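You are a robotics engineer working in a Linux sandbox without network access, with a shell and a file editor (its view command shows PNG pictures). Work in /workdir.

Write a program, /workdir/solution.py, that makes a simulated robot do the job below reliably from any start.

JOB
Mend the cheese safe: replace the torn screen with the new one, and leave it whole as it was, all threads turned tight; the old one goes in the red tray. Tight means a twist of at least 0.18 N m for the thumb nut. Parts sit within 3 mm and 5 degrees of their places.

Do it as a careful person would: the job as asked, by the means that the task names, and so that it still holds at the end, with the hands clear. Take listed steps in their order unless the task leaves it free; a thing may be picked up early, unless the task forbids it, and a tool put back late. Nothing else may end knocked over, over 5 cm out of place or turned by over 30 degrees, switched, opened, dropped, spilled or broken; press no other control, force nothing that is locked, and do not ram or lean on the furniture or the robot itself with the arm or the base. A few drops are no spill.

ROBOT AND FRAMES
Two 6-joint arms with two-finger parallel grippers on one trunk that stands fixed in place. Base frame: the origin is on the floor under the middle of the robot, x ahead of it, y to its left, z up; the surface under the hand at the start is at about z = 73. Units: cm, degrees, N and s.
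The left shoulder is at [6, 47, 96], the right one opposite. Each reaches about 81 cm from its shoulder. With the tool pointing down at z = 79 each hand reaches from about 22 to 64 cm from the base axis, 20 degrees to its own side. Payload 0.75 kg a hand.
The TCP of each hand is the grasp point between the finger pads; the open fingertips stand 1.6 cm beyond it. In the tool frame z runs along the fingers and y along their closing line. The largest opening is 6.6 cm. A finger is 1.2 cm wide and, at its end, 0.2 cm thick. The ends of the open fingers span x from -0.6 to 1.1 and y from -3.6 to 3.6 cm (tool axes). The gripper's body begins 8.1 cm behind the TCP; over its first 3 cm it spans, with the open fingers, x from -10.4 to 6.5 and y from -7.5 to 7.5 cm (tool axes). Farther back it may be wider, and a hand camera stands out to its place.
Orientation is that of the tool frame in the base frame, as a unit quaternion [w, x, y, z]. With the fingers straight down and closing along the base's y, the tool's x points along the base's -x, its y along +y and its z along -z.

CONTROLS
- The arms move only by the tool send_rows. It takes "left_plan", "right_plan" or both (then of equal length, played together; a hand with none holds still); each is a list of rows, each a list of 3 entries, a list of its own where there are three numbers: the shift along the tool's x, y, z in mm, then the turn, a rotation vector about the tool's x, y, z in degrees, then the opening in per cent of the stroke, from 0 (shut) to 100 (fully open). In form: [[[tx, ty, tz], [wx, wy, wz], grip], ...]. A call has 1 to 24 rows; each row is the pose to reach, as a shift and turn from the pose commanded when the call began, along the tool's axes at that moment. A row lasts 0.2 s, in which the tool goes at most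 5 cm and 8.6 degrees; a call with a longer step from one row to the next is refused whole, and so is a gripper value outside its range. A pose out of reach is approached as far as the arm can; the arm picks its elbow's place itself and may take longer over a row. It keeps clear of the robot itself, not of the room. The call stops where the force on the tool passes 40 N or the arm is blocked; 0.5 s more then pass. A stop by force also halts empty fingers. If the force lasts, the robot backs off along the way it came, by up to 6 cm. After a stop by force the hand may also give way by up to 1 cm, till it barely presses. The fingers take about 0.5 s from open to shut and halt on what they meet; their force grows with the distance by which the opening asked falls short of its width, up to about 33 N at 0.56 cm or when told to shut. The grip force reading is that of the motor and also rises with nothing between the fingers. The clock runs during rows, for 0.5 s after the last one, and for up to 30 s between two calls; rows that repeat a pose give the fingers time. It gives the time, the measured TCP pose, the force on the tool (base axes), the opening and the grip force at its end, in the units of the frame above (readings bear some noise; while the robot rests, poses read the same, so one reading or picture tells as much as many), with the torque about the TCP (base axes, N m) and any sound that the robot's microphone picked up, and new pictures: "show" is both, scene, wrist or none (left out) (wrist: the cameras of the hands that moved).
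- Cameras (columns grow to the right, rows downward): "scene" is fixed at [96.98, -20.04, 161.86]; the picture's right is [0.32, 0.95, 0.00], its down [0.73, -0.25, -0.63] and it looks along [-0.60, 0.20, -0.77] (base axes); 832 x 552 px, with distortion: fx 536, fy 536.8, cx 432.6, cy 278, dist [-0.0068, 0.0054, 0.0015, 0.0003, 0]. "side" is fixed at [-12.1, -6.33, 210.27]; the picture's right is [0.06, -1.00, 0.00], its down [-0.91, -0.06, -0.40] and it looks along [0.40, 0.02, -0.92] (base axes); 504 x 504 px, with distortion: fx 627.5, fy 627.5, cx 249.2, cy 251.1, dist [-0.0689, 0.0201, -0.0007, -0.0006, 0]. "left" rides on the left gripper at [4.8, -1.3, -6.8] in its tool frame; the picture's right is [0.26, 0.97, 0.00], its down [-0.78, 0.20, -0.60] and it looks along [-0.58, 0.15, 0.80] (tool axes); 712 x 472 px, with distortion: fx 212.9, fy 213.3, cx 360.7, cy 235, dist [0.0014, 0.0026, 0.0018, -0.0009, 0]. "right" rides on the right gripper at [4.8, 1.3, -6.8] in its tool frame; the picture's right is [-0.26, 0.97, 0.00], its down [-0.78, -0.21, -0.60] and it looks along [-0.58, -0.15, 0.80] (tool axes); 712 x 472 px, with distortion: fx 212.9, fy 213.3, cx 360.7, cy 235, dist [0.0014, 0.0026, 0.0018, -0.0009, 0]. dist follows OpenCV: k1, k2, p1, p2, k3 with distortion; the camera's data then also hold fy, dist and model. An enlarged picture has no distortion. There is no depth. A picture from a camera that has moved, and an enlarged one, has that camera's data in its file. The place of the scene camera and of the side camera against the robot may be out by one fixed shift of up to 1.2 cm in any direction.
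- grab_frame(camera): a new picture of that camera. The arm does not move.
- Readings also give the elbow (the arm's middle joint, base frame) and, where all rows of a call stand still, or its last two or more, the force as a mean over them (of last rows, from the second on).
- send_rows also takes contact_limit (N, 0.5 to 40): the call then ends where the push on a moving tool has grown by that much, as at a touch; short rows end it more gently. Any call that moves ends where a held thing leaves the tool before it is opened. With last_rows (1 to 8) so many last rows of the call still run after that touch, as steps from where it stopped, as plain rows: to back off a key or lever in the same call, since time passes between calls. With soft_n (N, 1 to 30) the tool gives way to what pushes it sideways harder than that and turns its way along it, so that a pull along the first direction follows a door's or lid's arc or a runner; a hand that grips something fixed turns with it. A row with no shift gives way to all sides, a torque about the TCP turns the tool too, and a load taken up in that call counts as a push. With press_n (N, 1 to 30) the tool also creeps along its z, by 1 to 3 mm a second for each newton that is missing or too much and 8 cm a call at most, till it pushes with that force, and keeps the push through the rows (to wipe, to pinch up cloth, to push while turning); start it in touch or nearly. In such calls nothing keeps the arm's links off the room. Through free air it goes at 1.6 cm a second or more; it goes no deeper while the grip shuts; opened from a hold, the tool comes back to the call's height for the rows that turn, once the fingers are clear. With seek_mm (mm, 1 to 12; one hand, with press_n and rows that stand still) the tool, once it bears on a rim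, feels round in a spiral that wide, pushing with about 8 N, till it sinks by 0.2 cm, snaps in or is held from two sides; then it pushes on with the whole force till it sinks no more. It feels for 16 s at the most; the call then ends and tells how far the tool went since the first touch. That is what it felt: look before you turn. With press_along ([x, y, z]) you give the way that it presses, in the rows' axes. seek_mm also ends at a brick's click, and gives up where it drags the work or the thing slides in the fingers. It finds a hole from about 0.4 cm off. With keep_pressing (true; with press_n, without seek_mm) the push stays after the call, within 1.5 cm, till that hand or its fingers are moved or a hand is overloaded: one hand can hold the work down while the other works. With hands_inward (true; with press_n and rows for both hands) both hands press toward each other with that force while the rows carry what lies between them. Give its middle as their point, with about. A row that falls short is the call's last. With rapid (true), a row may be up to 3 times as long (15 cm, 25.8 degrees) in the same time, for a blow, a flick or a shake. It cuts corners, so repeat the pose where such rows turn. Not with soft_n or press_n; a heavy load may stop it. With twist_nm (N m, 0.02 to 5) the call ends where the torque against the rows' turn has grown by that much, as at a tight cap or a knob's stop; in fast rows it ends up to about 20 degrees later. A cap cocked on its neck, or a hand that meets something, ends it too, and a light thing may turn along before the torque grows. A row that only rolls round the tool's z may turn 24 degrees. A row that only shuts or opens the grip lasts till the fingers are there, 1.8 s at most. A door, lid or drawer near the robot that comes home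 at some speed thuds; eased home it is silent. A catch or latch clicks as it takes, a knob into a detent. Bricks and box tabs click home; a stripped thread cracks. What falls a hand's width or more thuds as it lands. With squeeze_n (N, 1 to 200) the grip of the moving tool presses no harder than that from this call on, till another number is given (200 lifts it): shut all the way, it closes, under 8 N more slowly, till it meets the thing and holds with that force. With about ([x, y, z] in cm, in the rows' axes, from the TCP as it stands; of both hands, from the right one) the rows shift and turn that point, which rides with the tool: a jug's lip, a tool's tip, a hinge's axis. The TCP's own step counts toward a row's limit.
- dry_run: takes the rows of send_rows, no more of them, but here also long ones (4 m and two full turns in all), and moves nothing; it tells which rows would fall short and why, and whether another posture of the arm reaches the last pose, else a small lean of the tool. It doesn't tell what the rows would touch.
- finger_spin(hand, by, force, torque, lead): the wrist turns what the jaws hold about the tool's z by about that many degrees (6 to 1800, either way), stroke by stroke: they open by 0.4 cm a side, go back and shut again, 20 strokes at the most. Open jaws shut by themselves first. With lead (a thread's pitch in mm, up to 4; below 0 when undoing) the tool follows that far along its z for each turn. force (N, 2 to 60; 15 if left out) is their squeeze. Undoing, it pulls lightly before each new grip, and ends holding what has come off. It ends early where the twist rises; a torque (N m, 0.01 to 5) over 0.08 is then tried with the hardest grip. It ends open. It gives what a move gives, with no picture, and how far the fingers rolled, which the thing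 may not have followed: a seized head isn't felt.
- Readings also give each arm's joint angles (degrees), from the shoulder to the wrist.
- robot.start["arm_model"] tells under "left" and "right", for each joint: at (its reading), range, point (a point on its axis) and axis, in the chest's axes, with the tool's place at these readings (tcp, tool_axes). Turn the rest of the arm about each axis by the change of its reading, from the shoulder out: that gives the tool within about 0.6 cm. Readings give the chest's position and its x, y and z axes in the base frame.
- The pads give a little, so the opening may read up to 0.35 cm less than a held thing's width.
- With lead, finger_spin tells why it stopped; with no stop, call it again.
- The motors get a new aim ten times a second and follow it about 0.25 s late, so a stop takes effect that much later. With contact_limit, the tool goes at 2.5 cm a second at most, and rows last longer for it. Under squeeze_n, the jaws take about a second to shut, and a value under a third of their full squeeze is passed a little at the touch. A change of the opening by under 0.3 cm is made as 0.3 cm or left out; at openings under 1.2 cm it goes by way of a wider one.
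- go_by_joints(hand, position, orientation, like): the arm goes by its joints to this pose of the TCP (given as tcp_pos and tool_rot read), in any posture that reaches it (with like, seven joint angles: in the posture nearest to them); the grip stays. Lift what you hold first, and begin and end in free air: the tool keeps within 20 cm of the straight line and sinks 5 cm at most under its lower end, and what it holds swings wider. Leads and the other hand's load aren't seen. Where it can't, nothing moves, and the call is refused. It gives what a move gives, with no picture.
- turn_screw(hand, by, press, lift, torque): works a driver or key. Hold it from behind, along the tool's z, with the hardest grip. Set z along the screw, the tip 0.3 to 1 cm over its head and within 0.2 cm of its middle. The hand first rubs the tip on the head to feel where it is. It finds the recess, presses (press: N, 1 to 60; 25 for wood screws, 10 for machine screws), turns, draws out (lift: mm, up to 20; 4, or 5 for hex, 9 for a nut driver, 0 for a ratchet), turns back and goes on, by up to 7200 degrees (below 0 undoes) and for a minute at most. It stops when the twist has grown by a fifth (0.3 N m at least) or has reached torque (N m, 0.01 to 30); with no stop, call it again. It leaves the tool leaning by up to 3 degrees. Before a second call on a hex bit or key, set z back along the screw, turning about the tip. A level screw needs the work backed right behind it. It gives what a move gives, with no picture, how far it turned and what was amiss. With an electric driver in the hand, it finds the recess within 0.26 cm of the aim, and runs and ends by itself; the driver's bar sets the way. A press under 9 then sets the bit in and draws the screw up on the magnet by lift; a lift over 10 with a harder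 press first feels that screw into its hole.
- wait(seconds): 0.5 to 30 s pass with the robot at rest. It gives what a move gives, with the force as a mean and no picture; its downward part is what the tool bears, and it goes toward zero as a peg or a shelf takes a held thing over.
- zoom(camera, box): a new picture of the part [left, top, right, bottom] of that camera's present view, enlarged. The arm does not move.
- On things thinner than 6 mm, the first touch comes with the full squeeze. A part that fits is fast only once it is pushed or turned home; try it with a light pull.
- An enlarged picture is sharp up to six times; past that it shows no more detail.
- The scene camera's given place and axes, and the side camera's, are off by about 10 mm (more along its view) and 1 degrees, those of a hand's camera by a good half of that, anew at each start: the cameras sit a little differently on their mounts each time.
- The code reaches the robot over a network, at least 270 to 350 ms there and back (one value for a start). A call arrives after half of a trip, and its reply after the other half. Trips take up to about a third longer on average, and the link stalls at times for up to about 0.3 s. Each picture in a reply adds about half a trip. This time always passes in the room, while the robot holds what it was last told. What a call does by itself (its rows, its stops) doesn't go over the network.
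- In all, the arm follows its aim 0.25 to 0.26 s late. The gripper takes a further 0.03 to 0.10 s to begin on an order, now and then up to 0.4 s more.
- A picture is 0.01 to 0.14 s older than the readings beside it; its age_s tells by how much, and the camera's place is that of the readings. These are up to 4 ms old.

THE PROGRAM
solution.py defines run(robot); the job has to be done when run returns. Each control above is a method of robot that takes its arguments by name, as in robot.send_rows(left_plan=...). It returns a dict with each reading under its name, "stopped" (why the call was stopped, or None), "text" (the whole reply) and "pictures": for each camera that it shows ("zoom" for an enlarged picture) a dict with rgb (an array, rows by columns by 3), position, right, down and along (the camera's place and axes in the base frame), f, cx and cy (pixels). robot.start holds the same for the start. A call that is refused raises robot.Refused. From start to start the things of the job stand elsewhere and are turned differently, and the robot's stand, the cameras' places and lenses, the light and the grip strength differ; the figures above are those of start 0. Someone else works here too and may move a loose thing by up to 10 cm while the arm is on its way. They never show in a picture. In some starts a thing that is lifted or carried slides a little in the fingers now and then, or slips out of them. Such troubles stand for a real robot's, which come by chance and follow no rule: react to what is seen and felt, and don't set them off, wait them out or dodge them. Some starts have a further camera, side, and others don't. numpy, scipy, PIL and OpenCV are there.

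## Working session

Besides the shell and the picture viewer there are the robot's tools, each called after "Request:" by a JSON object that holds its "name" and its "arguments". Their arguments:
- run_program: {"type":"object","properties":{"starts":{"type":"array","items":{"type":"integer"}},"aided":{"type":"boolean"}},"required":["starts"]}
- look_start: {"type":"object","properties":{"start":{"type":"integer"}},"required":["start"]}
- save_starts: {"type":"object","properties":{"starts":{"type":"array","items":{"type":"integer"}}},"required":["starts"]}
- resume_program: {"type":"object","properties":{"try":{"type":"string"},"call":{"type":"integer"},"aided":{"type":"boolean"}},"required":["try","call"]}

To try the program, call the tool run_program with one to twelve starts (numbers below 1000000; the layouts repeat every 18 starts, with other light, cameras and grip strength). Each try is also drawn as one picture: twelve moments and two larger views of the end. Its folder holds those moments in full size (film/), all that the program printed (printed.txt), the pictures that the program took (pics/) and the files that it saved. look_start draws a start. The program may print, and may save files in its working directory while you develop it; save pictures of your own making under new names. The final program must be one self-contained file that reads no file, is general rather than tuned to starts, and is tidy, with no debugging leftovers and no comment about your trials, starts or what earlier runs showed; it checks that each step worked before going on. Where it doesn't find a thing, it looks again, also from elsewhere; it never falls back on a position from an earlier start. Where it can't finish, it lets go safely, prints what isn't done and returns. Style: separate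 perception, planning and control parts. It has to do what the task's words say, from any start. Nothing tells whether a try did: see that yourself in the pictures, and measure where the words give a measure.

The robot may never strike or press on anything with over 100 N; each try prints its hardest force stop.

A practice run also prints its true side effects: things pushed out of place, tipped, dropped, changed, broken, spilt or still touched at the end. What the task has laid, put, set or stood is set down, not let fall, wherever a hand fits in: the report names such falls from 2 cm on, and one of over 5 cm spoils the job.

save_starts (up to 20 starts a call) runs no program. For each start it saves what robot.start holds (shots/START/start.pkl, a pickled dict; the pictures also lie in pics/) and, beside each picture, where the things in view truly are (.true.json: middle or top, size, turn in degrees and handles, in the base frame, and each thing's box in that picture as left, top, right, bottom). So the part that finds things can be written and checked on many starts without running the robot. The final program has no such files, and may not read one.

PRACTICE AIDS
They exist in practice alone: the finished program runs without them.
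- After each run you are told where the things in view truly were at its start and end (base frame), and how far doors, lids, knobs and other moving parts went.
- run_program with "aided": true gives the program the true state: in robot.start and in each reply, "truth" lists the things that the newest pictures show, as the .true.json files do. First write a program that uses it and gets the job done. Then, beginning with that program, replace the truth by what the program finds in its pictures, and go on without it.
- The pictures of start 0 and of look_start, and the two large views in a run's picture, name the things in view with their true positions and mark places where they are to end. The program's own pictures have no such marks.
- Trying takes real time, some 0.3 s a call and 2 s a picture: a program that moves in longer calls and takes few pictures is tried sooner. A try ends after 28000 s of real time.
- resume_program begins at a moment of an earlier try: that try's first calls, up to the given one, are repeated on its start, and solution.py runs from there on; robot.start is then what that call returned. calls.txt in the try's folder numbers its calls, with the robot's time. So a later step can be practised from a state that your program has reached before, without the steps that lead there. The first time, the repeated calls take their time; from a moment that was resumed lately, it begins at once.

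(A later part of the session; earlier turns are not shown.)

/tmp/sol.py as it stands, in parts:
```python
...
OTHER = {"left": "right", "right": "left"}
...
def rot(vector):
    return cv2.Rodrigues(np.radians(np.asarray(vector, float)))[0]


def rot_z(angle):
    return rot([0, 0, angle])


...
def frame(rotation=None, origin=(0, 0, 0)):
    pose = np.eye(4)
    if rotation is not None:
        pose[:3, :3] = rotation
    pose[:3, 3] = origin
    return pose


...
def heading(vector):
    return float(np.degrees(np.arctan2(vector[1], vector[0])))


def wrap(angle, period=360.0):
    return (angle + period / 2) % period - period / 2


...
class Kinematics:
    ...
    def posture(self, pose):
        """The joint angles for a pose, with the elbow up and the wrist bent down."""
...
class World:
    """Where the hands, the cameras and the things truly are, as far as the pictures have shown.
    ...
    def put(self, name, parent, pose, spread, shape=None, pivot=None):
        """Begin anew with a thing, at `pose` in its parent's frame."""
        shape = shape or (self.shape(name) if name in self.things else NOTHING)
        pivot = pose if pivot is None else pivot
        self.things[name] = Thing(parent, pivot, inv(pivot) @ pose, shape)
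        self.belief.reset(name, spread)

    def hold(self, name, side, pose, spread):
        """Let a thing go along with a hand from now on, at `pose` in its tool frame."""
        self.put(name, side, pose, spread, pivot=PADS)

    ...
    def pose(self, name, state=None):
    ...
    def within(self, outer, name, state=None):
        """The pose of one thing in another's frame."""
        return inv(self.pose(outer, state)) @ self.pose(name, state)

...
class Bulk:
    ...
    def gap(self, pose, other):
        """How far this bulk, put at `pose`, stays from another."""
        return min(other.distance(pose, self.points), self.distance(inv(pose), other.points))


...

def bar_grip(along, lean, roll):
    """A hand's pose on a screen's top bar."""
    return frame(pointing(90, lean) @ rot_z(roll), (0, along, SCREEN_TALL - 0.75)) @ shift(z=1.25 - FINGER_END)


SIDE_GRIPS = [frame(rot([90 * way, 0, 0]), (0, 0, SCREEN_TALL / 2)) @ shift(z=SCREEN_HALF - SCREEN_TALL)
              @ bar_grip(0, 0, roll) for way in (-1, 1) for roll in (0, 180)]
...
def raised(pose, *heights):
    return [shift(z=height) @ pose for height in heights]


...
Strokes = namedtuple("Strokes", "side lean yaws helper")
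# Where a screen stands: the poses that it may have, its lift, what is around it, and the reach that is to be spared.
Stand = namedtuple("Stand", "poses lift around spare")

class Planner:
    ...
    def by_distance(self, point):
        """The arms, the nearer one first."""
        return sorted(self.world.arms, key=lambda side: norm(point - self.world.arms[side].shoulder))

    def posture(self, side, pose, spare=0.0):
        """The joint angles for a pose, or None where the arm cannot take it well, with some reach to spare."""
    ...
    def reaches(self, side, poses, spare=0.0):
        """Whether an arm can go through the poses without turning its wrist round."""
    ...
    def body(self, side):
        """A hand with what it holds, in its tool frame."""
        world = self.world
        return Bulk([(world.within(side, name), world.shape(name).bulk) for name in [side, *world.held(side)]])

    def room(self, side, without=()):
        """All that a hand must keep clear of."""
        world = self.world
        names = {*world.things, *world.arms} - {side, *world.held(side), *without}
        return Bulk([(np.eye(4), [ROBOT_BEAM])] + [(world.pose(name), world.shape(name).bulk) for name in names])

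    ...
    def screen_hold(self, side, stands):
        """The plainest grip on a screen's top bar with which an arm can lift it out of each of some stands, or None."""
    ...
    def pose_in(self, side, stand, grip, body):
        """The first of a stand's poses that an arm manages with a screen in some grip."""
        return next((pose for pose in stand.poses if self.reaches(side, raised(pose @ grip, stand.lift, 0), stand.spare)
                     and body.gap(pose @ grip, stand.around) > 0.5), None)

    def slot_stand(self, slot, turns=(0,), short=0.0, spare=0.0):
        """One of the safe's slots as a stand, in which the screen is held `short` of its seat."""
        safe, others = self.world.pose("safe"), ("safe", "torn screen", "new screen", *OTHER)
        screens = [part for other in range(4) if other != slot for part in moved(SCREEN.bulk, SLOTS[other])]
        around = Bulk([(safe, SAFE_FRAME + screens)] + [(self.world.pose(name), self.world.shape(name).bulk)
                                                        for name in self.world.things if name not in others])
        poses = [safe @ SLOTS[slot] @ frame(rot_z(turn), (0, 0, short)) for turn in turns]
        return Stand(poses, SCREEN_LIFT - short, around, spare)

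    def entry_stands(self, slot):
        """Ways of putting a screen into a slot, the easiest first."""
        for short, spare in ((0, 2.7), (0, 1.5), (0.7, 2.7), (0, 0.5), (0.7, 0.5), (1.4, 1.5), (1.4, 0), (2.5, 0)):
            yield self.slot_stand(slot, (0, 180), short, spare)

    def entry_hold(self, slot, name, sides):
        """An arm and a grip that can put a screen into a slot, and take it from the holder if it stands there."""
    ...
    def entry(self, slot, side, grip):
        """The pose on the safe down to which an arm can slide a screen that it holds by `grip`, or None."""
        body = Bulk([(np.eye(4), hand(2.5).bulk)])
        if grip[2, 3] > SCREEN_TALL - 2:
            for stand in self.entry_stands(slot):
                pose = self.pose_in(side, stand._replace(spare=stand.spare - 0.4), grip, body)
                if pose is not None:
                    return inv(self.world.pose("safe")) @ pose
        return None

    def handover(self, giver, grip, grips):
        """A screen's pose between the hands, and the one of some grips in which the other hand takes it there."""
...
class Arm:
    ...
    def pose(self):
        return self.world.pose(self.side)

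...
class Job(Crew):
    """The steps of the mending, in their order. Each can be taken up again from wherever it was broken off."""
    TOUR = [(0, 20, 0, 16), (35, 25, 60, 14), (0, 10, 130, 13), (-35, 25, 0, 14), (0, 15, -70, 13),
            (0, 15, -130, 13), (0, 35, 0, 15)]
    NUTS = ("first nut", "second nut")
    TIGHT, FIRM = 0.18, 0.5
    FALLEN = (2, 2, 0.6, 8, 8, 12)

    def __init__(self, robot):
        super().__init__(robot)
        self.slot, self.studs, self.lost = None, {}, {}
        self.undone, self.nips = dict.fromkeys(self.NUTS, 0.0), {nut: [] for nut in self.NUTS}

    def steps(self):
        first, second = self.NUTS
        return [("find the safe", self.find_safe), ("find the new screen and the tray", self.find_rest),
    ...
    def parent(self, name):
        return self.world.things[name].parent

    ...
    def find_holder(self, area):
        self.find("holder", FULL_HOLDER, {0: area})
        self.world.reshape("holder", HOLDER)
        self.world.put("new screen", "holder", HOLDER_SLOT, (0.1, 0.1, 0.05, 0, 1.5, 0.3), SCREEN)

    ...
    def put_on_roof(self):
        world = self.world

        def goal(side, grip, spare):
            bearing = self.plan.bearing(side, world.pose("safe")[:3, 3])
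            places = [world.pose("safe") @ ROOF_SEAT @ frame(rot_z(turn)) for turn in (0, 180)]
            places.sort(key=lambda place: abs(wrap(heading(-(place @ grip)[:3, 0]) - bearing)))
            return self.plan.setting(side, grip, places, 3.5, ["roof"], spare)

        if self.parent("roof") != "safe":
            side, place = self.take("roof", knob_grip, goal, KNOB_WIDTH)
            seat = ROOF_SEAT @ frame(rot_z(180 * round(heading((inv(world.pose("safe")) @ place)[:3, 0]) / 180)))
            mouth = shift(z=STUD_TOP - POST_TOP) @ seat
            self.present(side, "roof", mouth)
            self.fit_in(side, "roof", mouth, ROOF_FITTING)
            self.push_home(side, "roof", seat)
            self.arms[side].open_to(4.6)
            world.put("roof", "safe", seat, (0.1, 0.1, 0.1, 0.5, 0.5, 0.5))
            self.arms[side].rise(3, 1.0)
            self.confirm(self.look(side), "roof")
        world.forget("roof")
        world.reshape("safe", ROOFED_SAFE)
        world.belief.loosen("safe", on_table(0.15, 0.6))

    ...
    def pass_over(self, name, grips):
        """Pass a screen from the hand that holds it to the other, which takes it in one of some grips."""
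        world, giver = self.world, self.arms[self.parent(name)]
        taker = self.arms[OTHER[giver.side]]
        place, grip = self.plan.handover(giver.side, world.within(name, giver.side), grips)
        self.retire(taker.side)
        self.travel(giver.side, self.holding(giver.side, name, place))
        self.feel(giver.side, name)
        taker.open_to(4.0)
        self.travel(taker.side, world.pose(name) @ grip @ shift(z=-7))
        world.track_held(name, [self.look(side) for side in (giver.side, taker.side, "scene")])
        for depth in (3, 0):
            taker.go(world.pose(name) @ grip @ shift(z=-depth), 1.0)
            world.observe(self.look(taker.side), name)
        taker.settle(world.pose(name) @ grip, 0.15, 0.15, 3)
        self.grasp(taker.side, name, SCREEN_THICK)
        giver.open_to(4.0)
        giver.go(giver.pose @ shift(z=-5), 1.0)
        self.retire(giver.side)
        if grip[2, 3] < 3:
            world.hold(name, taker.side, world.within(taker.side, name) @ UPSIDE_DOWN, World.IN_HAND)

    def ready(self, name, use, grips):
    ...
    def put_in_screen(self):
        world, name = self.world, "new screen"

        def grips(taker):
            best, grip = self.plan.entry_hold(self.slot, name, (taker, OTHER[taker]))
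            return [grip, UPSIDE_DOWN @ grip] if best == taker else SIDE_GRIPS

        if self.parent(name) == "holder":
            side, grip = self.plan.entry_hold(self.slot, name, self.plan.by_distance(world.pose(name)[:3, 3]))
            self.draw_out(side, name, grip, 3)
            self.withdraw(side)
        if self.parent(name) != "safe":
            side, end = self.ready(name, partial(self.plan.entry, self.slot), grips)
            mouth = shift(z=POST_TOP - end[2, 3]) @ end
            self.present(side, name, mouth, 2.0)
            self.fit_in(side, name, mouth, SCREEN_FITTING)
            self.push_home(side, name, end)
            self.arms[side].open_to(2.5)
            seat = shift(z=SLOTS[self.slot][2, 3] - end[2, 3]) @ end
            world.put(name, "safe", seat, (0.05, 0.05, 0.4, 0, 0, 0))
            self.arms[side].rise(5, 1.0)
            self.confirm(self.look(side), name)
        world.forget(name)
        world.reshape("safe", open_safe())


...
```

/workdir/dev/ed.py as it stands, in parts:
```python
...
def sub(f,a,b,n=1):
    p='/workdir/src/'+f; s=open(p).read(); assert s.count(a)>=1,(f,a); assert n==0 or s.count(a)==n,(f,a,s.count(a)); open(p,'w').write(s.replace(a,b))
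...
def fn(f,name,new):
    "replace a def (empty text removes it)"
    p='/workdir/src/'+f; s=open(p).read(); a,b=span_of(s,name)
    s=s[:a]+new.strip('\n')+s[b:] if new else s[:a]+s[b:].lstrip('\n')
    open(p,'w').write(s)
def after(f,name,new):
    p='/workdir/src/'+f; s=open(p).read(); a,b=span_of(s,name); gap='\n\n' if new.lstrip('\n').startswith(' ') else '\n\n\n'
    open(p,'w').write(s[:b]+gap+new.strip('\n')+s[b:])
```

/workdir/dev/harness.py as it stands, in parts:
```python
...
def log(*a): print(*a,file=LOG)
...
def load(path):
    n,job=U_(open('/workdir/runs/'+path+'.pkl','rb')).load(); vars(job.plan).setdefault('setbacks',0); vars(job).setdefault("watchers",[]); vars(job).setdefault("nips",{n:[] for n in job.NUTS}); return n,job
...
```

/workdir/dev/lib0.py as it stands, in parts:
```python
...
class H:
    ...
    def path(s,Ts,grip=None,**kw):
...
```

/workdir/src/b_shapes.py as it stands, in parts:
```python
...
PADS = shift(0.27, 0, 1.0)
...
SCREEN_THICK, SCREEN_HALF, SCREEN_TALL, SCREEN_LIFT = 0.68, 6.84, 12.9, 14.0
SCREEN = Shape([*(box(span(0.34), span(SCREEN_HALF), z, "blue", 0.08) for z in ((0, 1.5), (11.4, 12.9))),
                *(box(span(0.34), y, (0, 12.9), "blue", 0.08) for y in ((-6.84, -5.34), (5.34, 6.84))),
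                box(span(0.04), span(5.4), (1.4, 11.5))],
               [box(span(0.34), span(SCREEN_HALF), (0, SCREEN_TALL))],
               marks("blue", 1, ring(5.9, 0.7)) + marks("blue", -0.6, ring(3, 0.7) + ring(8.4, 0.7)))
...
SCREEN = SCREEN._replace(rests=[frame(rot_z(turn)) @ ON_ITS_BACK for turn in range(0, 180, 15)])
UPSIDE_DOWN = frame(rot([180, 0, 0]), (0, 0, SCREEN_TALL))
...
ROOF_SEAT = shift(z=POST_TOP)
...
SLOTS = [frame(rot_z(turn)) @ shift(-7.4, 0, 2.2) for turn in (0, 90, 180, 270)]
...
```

```bash
cd /workdir && python - <<'E'
import re,glob,numpy as np
rows=[]
for f in sorted(glob.glob('runs/04[01]_start*/log.txt')+glob.glob('runs/03[678]_start*/log.txt')):
    t=re.sub(r'\n +(?=[-\d])',' ',open(f).read())
    for nut in('first','second'):
        n=[np.array(m.split(),float) for m in re.findall(r'nip %s nut [-\d.]+ [-\d.]+ \[([^\]]*)\]'%nut,t)]
        if n: rows.append((f[5:17],nut,len(n),np.round(np.sort([x.max() for x in n])[::-1][:3],2)))
pk=np.array([r[3][0] for r in rows]); third=np.array([r[3][-1] for r in rows])
print(len(rows),'peak pct',np.percentile(pk,[0,5,25,50,100]),'third-best',np.percentile(third,[0,5,25,50,100]))
for r in sorted(rows,key=lambda r:r[3][0])[:8]: print(r)
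E
sed -n 80,140p dev/harness.py; sed -n 135,200p src/f_plan.py
```

```text
98 peak pct [0.26   0.31   0.3525 0.41   0.72  ] third-best [0.23 0.26 0.31 0.34 0.59]
('038_start216', 'second', 16, array([0.26, 0.25, 0.25]))
('038_start232', 'first', 25, array([0.28, 0.26, 0.23]))
('037_start205', 'second', 8, array([0.29, 0.29, 0.25]))
('037_start211', 'second', 10, array([0.29, 0.28, 0.27]))
('038_start220', 'second', 7, array([0.31, 0.29, 0.28]))
('041_start216', 'second', 6, array([0.31, 0.31, 0.29]))
('037_start202', 'second', 5, array([0.32, 0.31, 0.31]))
('037_start207', 'first', 7, array([0.32, 0.3 , 0.28]))
class P_(pickle.Pickler):
    def persistent_id(s,o):
        if isinstance(o,Shape):
            for k,v in vars(core).items():
                if v is o: return k
            for e in (None,0,1,2,3):
                if o.marks and (o is open_safe(e) or o is open_safe()): return f'open_safe({e})' if o is open_safe(e) else 'open_safe()'
class OldThing(tuple):
    def __new__(c,*a): return Thing(a[0],a[1],np.eye(4),a[2]) if len(a)==3 else Thing(*a)
class U_(pickle.Unpickler):
    def find_class(s,m,n): return OldThing if n=='Thing' else super().find_class(m,n)
    def persistent_load(s,k): return eval(k,vars(core))
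def ck(name,job):
    with open(f'ck_{name}.pkl','wb') as f: P_(f).dump((job.robot.n,job))
    log('ck',name,job.robot.n)
def load(path):
    n,job=U_(open('/workdir/runs/'+path+'.pkl','rb')).load(); vars(job.plan).setdefault('setbacks',0); vars(job).setdefault("watchers",[]); vars(job).setdefault("nips",{n:[] for n in job.NUTS}); return n,job
def unck(robot,path):
    robot.n,job=load(path); job.robot=robot
    for a in job.arms.values(): a.robot=robot
    record(job)
    return job
def state(job):
    W=job.world
    return ' '.join(f"[{n} {W.pose(n)[:3,3]} {heading(W.pose(n)[:3,0]):.0f}]" for n in W.things if W.shape(n).solids and 'stud' not in n)
def play(job,first=0,last=99):
    r=job.robot
    for k,(title,step,*args) in enumerate(job.steps()):
        if not first<=k<=last: continue
        log(f'== {k} {title} n{r.n} t{r.t} real {time.time()-r.t0:.0f}'); ck(str(k),job)
        try: job.attempt(step,*args) if hasattr(job,'attempt') else step(*args)
        except Exception as e:
            log(traceback.format_exc()); print('FAILED',k,title,repr(e)); return False
        log('   believe',state(job))
        if r.truth: log('   truth',' '.join(f"[{t['name']} {t.get('centre')} {t.get('yaw')} {t.get('tilt')}]" for t in r.truth if t['name'] not in('fly screen','scrap tray')))
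    log(f'== end n{r.n} t{r.t} real {time.time()-r.t0:.0f}'); ck('end',job); return True

def pics(run):
    "call number -> (camera, loader)"
    idx=[l.split() for l in open(f'/workdir/runs/{run}/picidx.txt')]; fs=sorted(glob.glob(f'/workdir/runs/{run}/pics/*.png'),key=lambda f:int(os.path.basename(f).split('_')[0]))[-len(idx):]
    return {int(n):(c,lambda f=f,c=c:loadpic(run,int(os.path.basename(f).split('_')[0]),c)) for (n,c),f in zip(idx,fs)}
def auto(robot,last=99):
    "a fresh try, or the checkpoint that matches a resumed one"
    r=Tap(robot); t=robot.start['time_s']
    if not t:
        job=Job(r); record(job); return play(job,0,last)
    best=None
    for f in sorted(glob.glob('/workdir/runs/*/log.txt')):
        for l in open(f):
            m=re.match(r'== (\w+) .*n(\d+) t([\d.]+) real',l)
            if m and abs(float(m[3])-t)<1.5:
                path=f.split('/')[-2]+'/ck_'+m[1]
                try: j=load(path)[1]
                except Exception as e: log(path,repr(e)); continue
                d=max(norm(j.arms[s].reading('tcp_pos')-robot.start[s+'_tcp_pos']) for s in OTHER); log(path,d)
                if d<1.2 and (not best or d<best[2]+.02): best=path,m[1],d
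    log('resume',best); job=unck(r,best[0]); return play(job,int(best[1]),last)

def which_start(robot):
    def far(s):
        st=pickle.load(open(s+'/start.pkl','rb'))
                return False
        return True

    def body(self, side):
        """A hand with what it holds, in its tool frame."""
        world = self.world
        return Bulk([(world.within(side, name), world.shape(name).bulk) for name in [side, *world.held(side)]])

    def room(self, side, without=()):
        """All that a hand must keep clear of."""
        world = self.world
        names = {*world.things, *world.arms} - {side, *world.held(side), *without}
        return Bulk([(np.eye(4), [ROBOT_BEAM])] + [(world.pose(name), world.shape(name).bulk) for name in names])

    def fits(self, side, poses, body, room, margin):
        return self.reaches(side, poses) and all(body.gap(pose, room) > margin for pose in poses)

    # -------------------------------------------------------------------- routes and views

    def overhead(self, side, pose, height):
        """A pose raised to some height, and drawn in towards the shoulder as far as that takes."""
        inward = rot_z(self.bearing(side, pose[:3, 3])) @ (-1, 0, 0)
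        pose = shift(z=max(height - pose[2, 3], 0)) @ pose
        for _ in range(20):
            if self.world.arms[side].stretch(pose) < self.REACH - 0.5:
                break
            pose = shift(*inward) @ pose
        return pose

    def swung(self, side, pose, spare, most):
        """A pose, swung about the pads' closing line as far as it takes to bring it within reach."""
        poses = (pose @ PADS @ frame(rot([0, way * angle, 0])) @ inv(PADS) for angle in range(most) for way in (-1, 1))
        return next((each for each in poses if self.world.arms[side].stretch(each) < self.REACH - spare), pose)

    def joint_path(self, side, stops):
        arm = self.world.arms[side]
        path = []
        for a, b in zip(stops, stops[1:]):
            first, last = arm.inverse(a), arm.inverse(b)
            count = int(max(abs(last - first).max() / 6, norm(b[:3, 3] - a[:3, 3]) / 3)) + 1
            path += [arm.forward(joints) for joints in np.linspace(first, last, count + 1)[1:]]
        return path

    def route(self, side, target, margin=3.0):
        """Poses from where a hand is to `target`: directly if that is clear, else by a detour, or None."""
        start, body, room = self.world.pose(side), self.body(side), self.room(side)
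        arm, ends = self.world.arms[side], [(pose[:3, 3], body.gap(pose, room)) for pose in (start, target)]

        def shortfall(pose):
            wanted = min(margin, *(gap - 0.2 + 0.15 * norm(pose[:3, 3] - point) for point, gap in ends))
            return (wanted - body.gap(pose, room)) / max(wanted, 0.3)

        out, back = (self.overhead(side, pose @ shift(z=-9), 0) for pose in (start, target))
        detours = [[], [back], [out], [out, back]]
        for height in (97, 102, 107, 112, 117):
            up, over = self.overhead(side, start, height), self.overhead(side, target, height)
            detours += [[up], [over], [up, over]]
        detours += [[first, self.rest(side), last] for first, last in product((out, up), (back, over))]
        tried = []
        for detour in detours:
            if not all(arm.manages(stop, arm.posture(stop) - (0, 0, 0, 0, 4, 0)) for stop in detour):
                continue
            path = self.joint_path(side, [start, *detour, target])
            tried.append((max(map(shortfall, path)), path))
            if tried[-1][0] <= 0:
                break
```

```bash
cd /workdir && python - <<'E'
import re,glob,numpy as np
w=lambda a:(a+180)%360-180
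for f in sorted(glob.glob('runs/041_start*/log.txt')+glob.glob('runs/03[678]_start*/log.txt')):
    t=open(f).read(); T={}
    for l in re.findall(r'   truth (.*)',t):
        for n,c,y,ti in re.findall(r'\[([a-z ]+) \[([^\]]*)\] (\S+) ([^\]]+)\]',l): T.setdefault(n,[]).append((float(y),ti))
    holds=re.findall(r' hold (\w+) \[([^\]]*)\]',t); gr=len(re.findall('grasp new screen',t))
    try:
        s=T['cheese safe'][-1][0]; a=w(T['new screen'][-1][0]-s); r=w(T['safe roof'][-1][0]-s)
        if abs(a)>20 or abs(r)>20 or gr>1: print(f[5:17],int(f[14:17])%18,'screen',round(a),T['new screen'][-1][1],'roof',round(r),'grasps',gr,'start diff',round(w(T['new screen'][0][0]-T['cheese safe'][0][0])),holds)
    except Exception as e: print(f,e)
E
sed -n 200,335p src/f_plan.py
```

```text
036_start183 3 screen -180 0 roof 0 grasps 1 start diff -13 [('left', '  -0.     -1.13   12.5  -116.4   116.4    20.53')]
037_start201 3 screen -180 0 roof 0 grasps 1 start diff -13 [('left', '  -0.     -1.13   12.5  -116.4   116.4    20.53')]
                break
        worst, path = min(tried, key=lambda entry: entry[0])
        return path if worst < 0.55 else None

    def way_out(self, side):
        """The nearest pose above a hand that is well clear of everything."""
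        pose, body, room = self.world.pose(side), self.body(side), self.room(side)
        ways = [self.overhead(side, self.swung(side, way, 0.5, 25), 0) for way in raised(pose, *range(0, 17, 2))]
        return next((way for way in ways if body.gap(way, room) > 2), ways[2])

    def rest(self, side, swing=0):
        """A pose out of the other arm's way, from which the hand's camera overlooks the table."""
        shoulder = self.world.arms[side].shoulder
        way = (swing - 25) * np.sign(shoulder[1])
        return frame(pointing(way, 15), shoulder + rot_z(way) @ (24, 0, 14))

    def view(self, side, target, distance, bearings=None, leans=range(10, 61, 5), rolls=(0,), past=()):
        """The route to the first clear pose from which a hand's camera sees `target` past some solids, or None."""
        body, room, eye = self.body(side), self.room(side), self.world.within(side, side + " camera")[:3, 3]
        around = target + np.array(ring(1, 0, 1))
        for bearing, lean, roll in product(bearings or [self.bearing(side, target)], leans, rolls):
            pose = frame(pointing(bearing, lean) @ rot_z(roll), target) @ shift(z=-distance)
            if not hidden(past, apply(pose, eye), around).any() and self.fits(side, [pose], body, room, 2.5):
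                path = self.route(side, pose)
                if path:
                    return path
        return None

    # -------------------------------------------------------------------- nuts and roof

    def strokes(self, nut):
        """Which hand turns a nut, how it leans, through which headings, and where the other holds the roof."""
        best = max((self.strokes_by(side, nut) for side in OTHER), key=lambda plan: len(plan.yaws) - plan.lean / 8)
        if len(best.yaws) < 6:
            raise Trouble(f"neither hand has room to turn {nut}")
        return best

    def strokes_by(self, side, nut):
        place, body = shift(*self.world.pose(nut)[:3, 3]), Bulk([(np.eye(4), hand(4.0).bulk)])
        safe, room = Bulk([(self.world.pose("safe"), ROOFED_SAFE.bulk)]), self.room(side, (nut, "safe", *OTHER))

        def clear(pose):
            return self.reaches(side, raised(pose, 0, 1)) and body.gap(pose, safe) > 0.3 and body.gap(pose, room) > 1.5

        yaws = self.bearing(side, place[:3, 3]) + np.arange(-150, 151, 4)
        sweeps = {lean: yaws[longest_run([clear(place @ nut_grip(yaw, lean)) for yaw in yaws])]
                  for lean in range(0, 43, 6)}
        lean = max(sweeps, key=lambda lean: len(sweeps[lean]) - lean / 6)
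        yaws, best = sweeps[lean], Strokes(side, lean, [], None)
        for helper in self.steadying(OTHER[side], place[:3, 3]):
            other = Bulk([(helper, hand(0.0).bulk)])
            free = yaws[longest_run([body.gap(place @ nut_grip(yaw, lean), other) > 2.2 for yaw in yaws])]
            if len(free) > 1.1 * len(best.yaws):
                best = Strokes(side, lean, free, inv(self.world.pose("safe")) @ helper)
            if len(best.yaws) >= 0.9 * len(yaws):
                break
        return best

    def steadying(self, side, away_from):
        """Poses in which shut fingers touch the roof, those far from a point first."""
        body, room = Bulk([(np.eye(4), hand(0.0).bulk)]), self.room(side, OTHER)
        points = sorted(apply(self.world.pose("safe"), ring(6.8, ROOF_TOP)), key=lambda point: -norm(point - away_from))
        for point, lean, swing in product(points[:11], (45, 58, 30), (0, -30, 30)):
            pose = frame(pointing(self.bearing(side, point) + swing, lean), point) @ shift(-0.78, 0, -FINGER_END)
            if self.reaches(side, raised(pose, -1, 4)) and body.gap(shift(z=0.8) @ pose, room) > 0.7:
                yield pose

    def upright_hold(self, grip, name, goal, without=()):
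        """An arm, its grip's yaw and lean for lifting a round part, and the place that `goal` finds for that grip.

        Returns None if there is no such grip.
        """
        place, body = self.world.pose(name), Bulk([(np.eye(4), hand(4.5).bulk)])
        rooms = {side: self.room(side, (name, self.world.root(name), "table", *OTHER, *without)) for side in OTHER}
        swings = [*np.roll((0, -25, 25), self.setbacks), -50, 50, -75, 75]
        for spare, lean, side, swing in product((3, 1.5, 0), range(0, 43, 6), self.by_distance(place[:3, 3]), swings):
            yaw = self.bearing(side, place[:3, 3]) + swing
            poses = raised(unturned(place) @ grip(yaw, lean), 0, self.LIFT)
            if self.reaches(side, poses, spare) and self.fits(side, poses, body, rooms[side], 1.5):
                found = goal(side, inv(place) @ poses[0], spare)
                if found is not None:
                    return side, yaw, lean, found
        return None

    def lying_holds(self, side, nut):
        """The yaws and leans in which a hand can take up a nut, each with a measure of its risk."""
        pose, room = self.world.pose(nut), self.room(side, (nut, "table", *OTHER))
        body = Bulk([(np.eye(4), hand(4.3).bulk)])
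        for yaw, lean in product(heading(pose[:3, 2]) + np.arange(0, 360, 6), (-36, *range(-30, 49, 6), 52)):
            poses = raised(lying_nut_grip(pose, yaw, lean), 0, self.LIFT, 7)
            if self.reaches(side, poses[:2], -1) and min(body.gap(each, room) for each in poses[:2]) > -0.3:
                cramped = 2 - min(2, *(body.gap(each, room) for each in poses))
                strained = not (-30 <= lean <= 48 and self.reaches(side, poses[:2]))
                aslant = poses[0][:3, 1] @ pose[:3, 2]
                yield yaw, lean, 15 * cramped ** 2 + 40 * strained + 200 * aslant ** 2

    def righting(self, nut):
        """How to take up a nut that lies awkwardly and leave it handy, as near upright as one turn of the hand can.

        Returns an arm, its grip's yaw and lean, and the place.
        """
        pose, options = self.world.pose(nut), []
        for side in OTHER:
            for yaw, lean, risk in self.lying_holds(side, nut):
                ahead, _, up = rot_z(-yaw) @ pose[:3, 2]
                for slant in heading((up, ahead)) + np.array([-360, 0, 360]):
                    last = np.clip(lean + slant, -30, 48)
                    cost = max(abs(slant + lean - last), 10) + (lean ** 2 + last ** 2) / 500
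                    options.append((cost + risk, side, yaw, lean, last))
        for _, side, yaw, lean, last in sorted(options)[:30]:
            grip = inv(pose) @ lying_nut_grip(pose, yaw, lean)
            rest = resting(NUT.solids, rot([0, lean - last, 0]) @ rot_z(-yaw) @ pose[:3, :3])
            place = self.parking(side, nut, grip, shift(z=max(-under_hand(rest @ grip), 0)) @ rest)
            if place is not None:
                return side, yaw, lean, place
        raise Trouble(f"neither hand can take the {nut}")

    def setting(self, side, grip, places, lift, without, spare):
        """The first of some places at which a hand can put down what it holds by `grip`."""
        body, room = Bulk([(np.eye(4), hand(4.5).bulk)]), self.room(side, (*without, OTHER[side]))
        return next((place for place in places if self.reaches(side, raised(place @ grip, lift), spare)
                     and self.fits(side, raised(place @ grip, 0, lift), body, room, 0.25)), None)

    def spots(self, side, facing, half):
        """Places on the bare table for a square of some half width: first those handy, inland and near the safe."""
        offsets = GRID - self.world.arms[side].shoulder[:2]
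        bearings, reach = np.degrees(np.arctan2(offsets[..., 1], offsets[..., 0])), norm(offsets, axis=-1)
        merit = np.minimum(inland(self.bare), 14) / 4 - norm(GRID - self.world.pose("safe")[:2, 3], axis=-1) / 10
        merit -= abs(reach - 44) / 12 + np.maximum(reach - 55, 0) / 2
        bare, spots = np.pad(self.bare, 20), []
        for yaw in range(0, 360, 15):
            cells = np.round(apply(frame(rot_z(yaw)), ring(half, 0, 6) + ring(half / 2, 0))[:, :2] + 20).astype(int)
            free = np.min([bare[x:x + len(GRID), y:y + GRID.shape[1]] for x, y in cells], 0)
            swing = wrap(yaw + facing - bearings)
            score = merit + np.minimum(free, 5) - abs(swing) / 50
            usable = (free > 1.9) & (abs(swing) < 80) & (reach < 75)Traceback (most recent call last):
  File "<stdin>", line 6, in <module>
ValueError: could not convert string to float: 'None'
```

```bash
cd /workdir && python - <<'E'
import re,glob,numpy as np
w=lambda a:(a+180)%360-180
D={}
for f in sorted(glob.glob('runs/041_start*/log.txt')+glob.glob('runs/03[678]_start*/log.txt')):
    t=open(f).read(); T={}
    for l in re.findall(r'   truth (.*)',t):
        for n,c,y,ti in re.findall(r'\[([a-z ]+) \[([^\]]*)\] (\S+) ([^\]]+)\]',l):
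            if y!='None': T.setdefault(n,[]).append((float(y),ti))
    holds=re.findall(r' hold (\w+) \[([^\]]*)\]',t); gr=len(re.findall('grasp new screen',t))
    try:
        s=T['cheese safe'][-1][0]; a=w(T['new screen'][-1][0]-s); r=w(T['safe roof'][-1][0]-s)
        D.setdefault(int(f[14:17])%18,[]).append((round(w(T['new screen'][0][0]-T['cheese safe'][0][0])),round(a),round(r),gr,len(re.findall('felt new screen',t))))
    except Exception as e: print(f,e)
for k in sorted(D): print(k,D[k])
E
cat dev/core.py
```

```text
0 [(-12, 0, 0, 1, 9), (-12, 0, 0, 1, 26), (-12, 0, 0, 1, 8), (-12, 0, 0, 1, 7)]
1 [(1, 0, 0, 1, 7), (1, 0, 0, 1, 8)]
2 [(-6, 0, 0, 1, 6), (-6, 0, 0, 1, 38), (-6, 0, 1, 1, 23)]
3 [(-13, -180, 0, 1, 12), (-13, -180, 0, 1, 8), (-13, -180, 0, 1, 8)]
4 [(8, 0, 0, 1, 8), (8, 0, -1, 1, 8), (8, 0, 0, 1, 8)]
5 [(19, 0, 0, 1, 8), (19, 0, -1, 1, 12)]
6 [(-14, 0, 0, 1, 8), (-14, 0, 0, 1, 8)]
7 [(-5, 0, 0, 2, 51), (-5, 0, 0, 1, 43), (-5, 0, 0, 1, 9)]
8 [(5, 0, -1, 1, 7), (5, 0, -1, 1, 14)]
9 [(-5, 0, 0, 1, 13), (-5, -180, 0, 2, 112), (-5, 0, 0, 1, 7)]
10 [(68, 0, 0, 1, 8), (68, 0, 0, 1, 8), (68, 0, 0, 1, 9)]
11 [(20, 0, 0, 1, 6), (19, 0, 0, 1, 8)]
12 [(-15, 0, 0, 1, 8), (-15, 0, 0, 1, 8)]
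13 [(-20, 0, 0, 1, 9), (-20, 0, 0, 1, 9)]
14 [(-1, 0, 0, 1, 8), (-1, 0, 37, 0, 0), (-1, 0, 0, 1, 68), (-1, 0, 0, 1, 13)]
15 [(41, 0, 0, 1, 8), (41, 0, -1, 1, 9)]
16 [(-9, -9, 0, 0, 0), (-9, 0, 0, 1, 23), (-9, 0, 0, 1, 8), (-9, 0, 0, 1, 9)]
17 [(-12, 0, 0, 1, 7), (-12, 0, -1, 1, 8)]
import glob,pickle,json,sys,os
TRACE=lambda *a:None
SEEN=lambda *a:None
NOTE=lambda *a:None
for _f in sorted(glob.glob('/workdir/src/[a-z]_*.py')): exec(compile(open(_f).read(),_f,'exec'),globals())
np.set_printoptions(precision=2,suppress=True,linewidth=200)
def get(th,n): return [t for t in th if t['name']==n]
def truth(s):
    th={}
    for f in glob.glob(f'/workdir/shots/{s}/pics/*.true.json'):
        for t in json.load(open(f))['things']:
            th[(t['name'],tuple(t.get('centre',t.get('top'))))]=t
    return list(th.values())
def safe_frame(t): return frame(rot_z(t['yaw']+90),[t['centre'][0],t['centre'][1],73])
def rpose(r,h):
    q=r[h+'_tool_rot']; return frame(Rotation.from_quat([q[1],q[2],q[3],q[0]]).as_matrix(),r[h+'_tcp_pos'])
def draw(pic,pts,good=None,k=1,im=None):
    if im is None: im=cv2.resize(pic.rgb,None,fx=k,fy=k,interpolation=cv2.INTER_CUBIC)
    for j,p in enumerate(pic.project(pts)):
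        if abs(p).max()<5000: cv2.circle(im,tuple(int(round(v*16)) for v in (p+.5)*k-.5),13,(0,255,0) if good is None or good[j] else (255,0,255),-1,cv2.LINE_AA,4)
    return im
def sheet(ims,cols,out='/tmp/m.png'):
    h=max(i.shape[0] for i in ims); w=max(i.shape[1] for i in ims); W=np.zeros((h*((len(ims)+cols-1)//cols),w*cols,3),np.uint8)
    for i,im in enumerate(ims): W[(i//cols)*h:(i//cols)*h+im.shape[0],(i%cols)*w:(i%cols)*w+im.shape[1]]=im
    cv2.imwrite(out,W[...,::-1])

def loadpic(run,n,cam):
    d=json.load(open(f'/workdir/runs/{run}/pics/{n:03d}_{cam}.json')); d['rgb']=cv2.imread(f'/workdir/runs/{run}/pics/{n:03d}_{cam}.png')[...,::-1].copy(); return d
```

```bash
mkdir -p /tmp/w && cd /tmp/w && cat > /workdir/dev/t64.py <<'E'
import sys; sys.path.insert(0,'/workdir/dev')
from harness import *
seen=set()
for f in sorted(glob.glob('/workdir/runs/03[678]_start*/ck_7.pkl')+glob.glob('/workdir/runs/041_start*/ck_7.pkl')):
    run=f.split('/')[-2]; L=int(run[-3:])%18
    if L in seen and L!=3: continue
    seen.add(L)
    n,job=load(run+'/ck_7'); P,W=job.plan,job.world; name='new screen'; pose=W.pose(name); out=[]
    rel=heading((inv(W.pose('safe')@SLOTS[job.slot])@pose)[:3,0])
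    for turn in sorted((0,180),key=lambda t:abs(wrap(t-rel))):
        got=None
        for (short,spare),side in product(((0, 2.7), (0, 1.5), (0.7, 2.7), (0, 0.5), (0.7, 0.5), (1.4, 1.5), (1.4, 0), (2.5, 0)),P.by_distance(pose[:3,3])):
            g=P.screen_hold(side,[Stand([pose],3,P.room(side,(name,OTHER[side])),0),P.slot_stand(job.slot,(turn,),short,spare)])
            if g is not None: got=(short,spare,side,round(g[1,3],1),round(np.degrees(np.arcsin(g[1,2])))); break
        out.append(got)
        if L!=3: break
    print(L,run,out,flush=True)
E
timeout 550 python /workdir/dev/t64.py
```

```text
0 036_start180 [(0, 2.7, 'left', np.float64(2.1), -20)]
1 036_start181 [(0, 2.7, 'left', np.float64(0.1), -10)]
2 036_start182 [(0, 2.7, 'left', np.float64(1.1), -20)]
3 036_start183 [(0, 2.7, 'left', np.float64(1.1), -20), (0, 2.7, 'left', np.float64(-1.1), 20)]
4 036_start184 [(0, 2.7, 'left', np.float64(0.1), -10)]
5 036_start185 [(0, 2.7, 'left', np.float64(1.2), -35)]
6 036_start186 [(0, 2.7, 'left', np.float64(1.0), 0)]
8 036_start188 [(0, 2.7, 'left', np.float64(0.1), -10)]
10 036_start190 [(0, 2.7, 'left', np.float64(-0.0), 0)]
11 036_start191 [(0, 2.7, 'left', np.float64(-0.0), 0)]
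14 036_start194 [(0, 2.7, 'left', np.float64(0.1), -10)]
3 037_start201 [(0, 2.7, 'left', np.float64(1.1), -20), (0, 2.7, 'left', np.float64(-1.1), 20)]
7 037_start205 [(0, 2.7, 'left', np.float64(1.1), -10)]
9 037_start207 [(0, 2.7, 'left', np.float64(0.1), -15)]
12 037_start210 [(0, 2.7, 'left', np.float64(-0.0), 0)]
13 037_start211 [(0, 2.7, 'left', np.float64(1.1), -10)]
15 037_start213 [(0, 2.7, 'left', np.float64(1.1), -10)]
16 037_start214 [(0, 2.7, 'left', np.float64(1.0), 0)]
17 037_start215 [(0.7, 2.7, 'left', np.float64(2.3), -45)]
3 038_start219 [(0, 2.7, 'left', np.float64(1.1), -20), (0, 2.7, 'left', np.float64(-1.1), 20)]
```

```bash
cd /workdir && cat dev/ed.py | head -40; grep -n "UPSIDE_DOWN\|pose_in\|Stand(\|\.poses\|slot_stand" src/*.py; sed -n 140,200p dev/harness.py; grep -n "def put" -A22 src/d_world.py
```

```text
"tiny editing helpers"
import re
def sub(f,a,b,n=1):
    p='/workdir/src/'+f; s=open(p).read(); assert s.count(a)>=1,(f,a); assert n==0 or s.count(a)==n,(f,a,s.count(a)); open(p,'w').write(s.replace(a,b))
def span_of(s,name):
    m=re.search(r'^( *)(def|class) '+name+r'\b',s,re.M); assert m,name
    ind=len(m[1]); e=re.search(r'\n+(?= {0,%d}[^\s)])'%ind,s[m.end():])
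    return m.start(),(m.end()+e.start() if e else len(s.rstrip('\n')))
def fn(f,name,new):
    "replace a def (empty text removes it)"
    p='/workdir/src/'+f; s=open(p).read(); a,b=span_of(s,name)
    s=s[:a]+new.strip('\n')+s[b:] if new else s[:a]+s[b:].lstrip('\n')
    open(p,'w').write(s)
def after(f,name,new):
    p='/workdir/src/'+f; s=open(p).read(); a,b=span_of(s,name); gap='\n\n' if new.lstrip('\n').startswith(' ') else '\n\n\n'
    open(p,'w').write(s[:b]+gap+new.strip('\n')+s[b:])
src/b_shapes.py:148:UPSIDE_DOWN = frame(rot([180, 0, 0]), (0, 0, SCREEN_TALL))
src/f_plan.py:363:            poses = [self.pose_in(side, stand, grip, body) for stand in stands]
src/f_plan.py:369:    def pose_in(self, side, stand, grip, body):
src/f_plan.py:371:        return next((pose for pose in stand.poses if self.reaches(side, raised(pose @ grip, stand.lift, 0), stand.spare)
src/f_plan.py:374:    def slot_stand(self, slot, turns=(0,), short=0.0, spare=0.0):
src/f_plan.py:381:        return Stand(poses, SCREEN_LIFT - short, around, spare)
src/f_plan.py:386:            yield self.slot_stand(slot, (0, 180), short, spare)
src/f_plan.py:392:            holder = [Stand([pose], 3, self.room(side, (name, OTHER[side])), 0)] * (self.world.root(name) == "holder")
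src/f_plan.py:403:                pose = self.pose_in(side, stand._replace(spare=stand.spare - 0.4), grip, body)
src/i_job.py:480:            grip = self.plan.screen_hold(side, [self.plan.slot_stand(self.slot)])
src/i_job.py:515:            world.hold(name, taker.side, world.within(taker.side, name) @ UPSIDE_DOWN, World.IN_HAND)
src/i_job.py:563:            return [grip, UPSIDE_DOWN @ grip] if best == taker else SIDE_GRIPS
        st=pickle.load(open(s+'/start.pkl','rb'))
        return norm(np.subtract(st['pictures']['scene']['position'],robot.start['pictures']['scene']['position']))+norm(np.subtract(st['left_tcp_pos'],robot.start['left_tcp_pos']))
    s=min(glob.glob('/workdir/shots/*'),key=far); return int(s.split('/')[-1]) if far(s)<.5 else None
def inject(name,skip,share):
    "practice only: let go of a carried thing part way along its (skip+1)-th route"
    travel=Crew.travel; n=[skip]
    def t(s,side,pose):
        if name in s.world.held(side) and norm(pose[:3,3]-s.arms[side].pose[:3,3])>8:
            n[0]-=1
            if n[0]==-1:
                arm=s.arms[side]; path=s.plan.route(side,pose); arm.follow(path[:max(1,int(len(path)*share))])
                log('INJECT drop',name,s.world.pose(name)[:3,3]); arm.loaded=False
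                arm.send([arm.command]*4,[100.]*4,free=False); arm.shut(); arm.loaded=True
                raise Stopped('injected drop')
        return travel(s,side,pose)
    Crew.travel=t
def trial(robot,faults={},noside=()):
    s=which_start(robot); log('start',s)
    if s in noside: robot.start['pictures'].pop('side',None)
    if s in faults: inject(*faults[s])
    return auto(robot)
def after_stop(robot,run,ckn,call,side,last=99):
    "go on from a call that was stopped because a held thing left the hand"
    SAVE[0]=False; W=replay(run,last=call,ck=str(ckn)); SAVE[0]=True
    r=Tap(robot); job=load(f'{run}/ck_{ckn}')[1]; r.n=call; job.robot=r; job.world=job.plan.world=W
    for s,a in job.arms.items():
        a.robot,a.world,a.kinematics=r,W,W.arms[s]; a.take_in(robot.start); a.guess_command(); a.loaded=s==side; a.grip=0. if s==side else a.opening/WIDEST*100
    record(job); job.take_stock(Stopped('slip')); return play(job,ckn,last)
115:    def put(self, name, parent, pose, spread, shape=None, pivot=None):
116-        """Begin anew with a thing, at `pose` in its parent's frame."""
117-        shape = shape or (self.shape(name) if name in self.things else NOTHING)
118-        pivot = pose if pivot is None else pivot
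119-        self.things[name] = Thing(parent, pivot, inv(pivot) @ pose, shape)
120-        self.belief.reset(name, spread)
121-
122-    def hold(self, name, side, pose, spread):
123-        """Let a thing go along with a hand from now on, at `pose` in its tool frame."""
124-        self.put(name, side, pose, spread, pivot=PADS)
125-
126-    def forget(self, name):
127-        self.things.pop(name, None)
128-
129-    def root(self, name):
130-        """What a thing rests on or in that itself stands on the table or is in a hand."""
131-        if name in self.arms or self.things[name].parent in ("table", *self.arms):
132-            return name
133-        return self.root(self.things[name].parent)
134-
135-    def held(self, side):
136-        return [name for name, thing in self.things.items() if thing.parent == side and thing.shape.bulk]
137-
```

```bash
cd /workdir && python - <<'E'
import sys; sys.path.insert(0,'dev')
from ed import *
sub('b_shapes.py','UPSIDE_DOWN = frame(rot([180, 0, 0]), (0, 0, SCREEN_TALL))\n','')
sub('f_plan.py','''# Where a screen stands: the poses that it may have, its lift, what is around it, and the reach that is to be spared.
Stand = namedtuple("Stand", "poses lift around spare")''','''# Where a screen stands: its pose, its lift, what is around it, and the reach that is to be spared.
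Stand = namedtuple("Stand", "pose lift around spare")''')
sub('f_plan.py','''            poses = [self.pose_in(side, stand, grip, body) for stand in stands]
            if all(pose is not None for pose in poses):
                twist = max(abs(self.posture(side, pose @ grip)[5]) for pose in poses)
''','''            if all(self.can_lift(side, stand, grip, body) for stand in stands):
                twist = max(abs(self.posture(side, stand.pose @ grip)[5]) for stand in stands)
''')
fn('f_plan.py','pose_in','''
    def can_lift(self, side, stand, grip, body):
        """Whether an arm can take a screen in and out of a stand in some grip."""
        pose = stand.pose @ grip
        return self.reaches(side, raised(pose, stand.lift, 0), stand.spare) and body.gap(pose, stand.around) > 0.5
''')
sub('f_plan.py','def slot_stand(self, slot, turns=(0,), short','def slot_stand(self, slot, turn=0, short')
sub('f_plan.py','''        poses = [safe @ SLOTS[slot] @ frame(rot_z(turn), (0, 0, short)) for turn in turns]
        return Stand(poses, SCREEN_LIFT - short, around, spare)''','''        return Stand(safe @ SLOTS[slot] @ frame(rot_z(turn), (0, 0, short)), SCREEN_LIFT - short, around, spare)''')
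sub('f_plan.py','''            yield self.slot_stand(slot, (0, 180), short, spare)''','''            for turn in (0, 180):
                yield self.slot_stand(slot, turn, short, spare)''')
sub('f_plan.py','''        if grip[2, 3] > SCREEN_TALL - 2:
            for stand in self.entry_stands(slot):
                pose = self.pose_in(side, stand._replace(spare=stand.spare - 0.4), grip, body)
                if pose is not None:
                    return inv(self.world.pose("safe")) @ pose
''','''        if on_top_bar(grip):
            for stand in self.entry_stands(slot):
                if self.can_lift(side, stand._replace(spare=stand.spare - 0.4), grip, body):
                    return inv(self.world.pose("safe")) @ stand.pose
''')
after('f_plan.py','bar_grip','''
def on_top_bar(grip):
    return grip[2, 3] > SCREEN_TALL - 2
''')
sub('i_job.py','''        if grip[2, 3] < 3:
            world.hold(name, taker.side, world.within(taker.side, name) @ UPSIDE_DOWN, World.IN_HAND)
''','')
sub('i_job.py','''        world, name = self.world, "new screen"

        def grips(taker):
            best, grip = self.plan.entry_hold(self.slot, name, (taker, OTHER[taker]))
            return [grip, UPSIDE_DOWN @ grip] if best == taker else SIDE_GRIPS

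        if self.parent(name) == "holder":
''','''        """Slide the new screen into the empty slot, the same way up as it stood and turned the short way."""
        world, name = self.world, "new screen"

        def grips(taker):
            best, grip = self.plan.entry_hold(self.slot, name, (taker, OTHER[taker]))
            return [grip] if best == taker and not on_top_bar(world.within(name, OTHER[taker])) else SIDE_GRIPS

        if self.parent(name) == "holder":
            turn = half_turns(world.within(name, "safe") @ SLOTS[self.slot])
            world.put(name, "holder", world.within("holder", name) @ turn, self.IN_HOLDER)
''')
sub('i_job.py','''seat = ROOF_SEAT @ frame(rot_z(180 * round(heading((inv(world.pose("safe")) @ place)[:3, 0]) / 180)))''','''seat = ROOF_SEAT @ half_turns(inv(world.pose("safe")) @ place)''')
sub('i_job.py','HOLDER_SLOT, (0.1, 0.1, 0.05, 0, 1.5, 0.3), SCREEN)','HOLDER_SLOT, self.IN_HOLDER, SCREEN)')
sub('i_job.py','    FALLEN = (2, 2, 0.6, 8, 8, 12)\n','    FALLEN, IN_HOLDER = (2, 2, 0.6, 8, 8, 12), (0.1, 0.1, 0.05, 0, 1.5, 0.3)\n')
after('a_geometry.py','unturned','''
def half_turns(pose):
    """No turn or a half turn about z, whichever comes nearer to a pose's own turn."""
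    return frame(rot_z(180 * round(heading(pose[:3, 0]) / 180)))
''')
E
grep -n "IN_HAND" src/*.py; python dev/build.py /tmp/sol.py
cd /tmp/w && cat > /workdir/dev/t65.py <<'E'
import sys; sys.path.insert(0,'/workdir/dev')
from harness import *
seen=set(); rng=np.random.default_rng(0)
for f in sorted(glob.glob('/workdir/runs/03[678]_start*/ck_7.pkl')+glob.glob('/workdir/runs/041_start*/ck_7.pkl')):
    run=f.split('/')[-2]; L=int(run[-3:])%18
    if L in seen: continue
    seen.add(L)
    n,job=load(run+'/ck_7'); P,W=job.plan,job.world; name='new screen'
    turn=half_turns(W.within(name,'safe')@SLOTS[job.slot]); W.put(name,'holder',W.within('holder',name)@turn,job.IN_HOLDER)
    side,g=P.entry_hold(job.slot,name,P.by_distance(W.pose(name)[:3,3]))
    W.hold(name,side,inv(g),np.zeros(6))
    d=lambda s,g,e:(s,round(float(g[1,3]),1),round(np.degrees(np.arcsin(g[1,2]))),round(heading((inv(SLOTS[job.slot])@e)[:3,0])),round(float(e[2,3]-2.2),1))
    out=[d(side,g,P.entry(job.slot,side,g))]
    g=g@PADS@frame(rot([0,rng.uniform(-30,30),0]))@inv(PADS); W.hold(name,side,inv(g),np.zeros(6))
    for k in range(3):
        t0=time.time(); taker=OTHER[side]; best,grip=P.entry_hold(job.slot,name,(taker,side))
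        gs=[grip] if best==taker and not on_top_bar(g) else SIDE_GRIPS
        try: pl,g=P.handover(side,g,gs)
        except Trouble as e: out.append('NO'); break
        side=taker; W.hold(name,side,inv(g),np.zeros(6)); e=P.entry(job.slot,side,g)
        out.append((np.round(pl[:3,0],1).tolist(),round(time.time()-t0)))
        if e is not None: out.append(d(side,g,e)); break
    print(L,run,*out,flush=True)
E
timeout 550 python /workdir/dev/t65.py
```

```text
src/d_world.py:94:    IN_HAND = np.array([0.15, 0.05, 0.15, 0.6, 2.5, 0.6])
src/d_world.py:281:        ways = [(0, self.IN_HAND), (0, self.SLID)]
src/d_world.py:282:        ways += [(way * swing, self.IN_HAND) for swing in (6, 12, 20, 30, 45, 60) for way in (-1, 1)]
src/d_world.py:284:                                             spread is not self.IN_HAND) for swing, spread in ways], 0.65, 0.975)
unused ['run']
undefined []
unknown attrs []
long [] lines 2504Traceback (most recent call last):
  File "/workdir/dev/t65.py", line 10, in <module>
    side,g=P.entry_hold(job.slot,name,P.by_distance(W.pose(name)[:3,3]))
           ~~~~~~~~~~~~^^^^^^^^^^^^^^^^^^^^^^^^^^^^^^^^^^^^^^^^^^^^^^^^^
  File "/workdir/src/f_plan.py", line 396, in entry_hold
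    grip = self.screen_hold(side, holder + [stand])
  File "/workdir/src/f_plan.py", line 367, in screen_hold
    if all(self.can_lift(side, stand, grip, body) for stand in stands):
       ~~~^^^^^^^^^^^^^^^^^^^^^^^^^^^^^^^^^^^^^^^^^^^^^^^^^^^^^^^^^^^^
  File "/workdir/src/f_plan.py", line 367, in <genexpr>
    if all(self.can_lift(side, stand, grip, body) for stand in stands):
           ~~~~~~~~~~~~~^^^^^^^^^^^^^^^^^^^^^^^^^
  File "/workdir/src/f_plan.py", line 375, in can_lift
    return self.reaches(side, raised(pose, stand.lift, 0), stand.spare) and body.gap(pose, stand.around) > 0.5
           ~~~~~~~~~~~~^^^^^^^^^^^^^^^^^^^^^^^^^^^^^^^^^^^^^^^^^^^^^^^^
  File "/workdir/src/f_plan.py", line 137, in reaches
    postures.append(self.posture(side, pose, spare))
                    ~~~~~~~~~~~~^^^^^^^^^^^^^^^^^^^
  File "/workdir/src/f_plan.py", line 126, in posture
    if not 22 < arm.stretch(pose) < self.REACH - spare:
                ~~~~~~~~~~~^^^^^^
  File "/workdir/src/a_geometry.py", line 179, in stretch
    return norm(apply(pose, self.wrist) - self.shoulder)
                ~~~~~~~~~~~~~~~~~~~~~~~~^~~~~~~~~~~~~~~
ValueError: operands could not be broadcast together with shapes (4,4) (3,) 
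```

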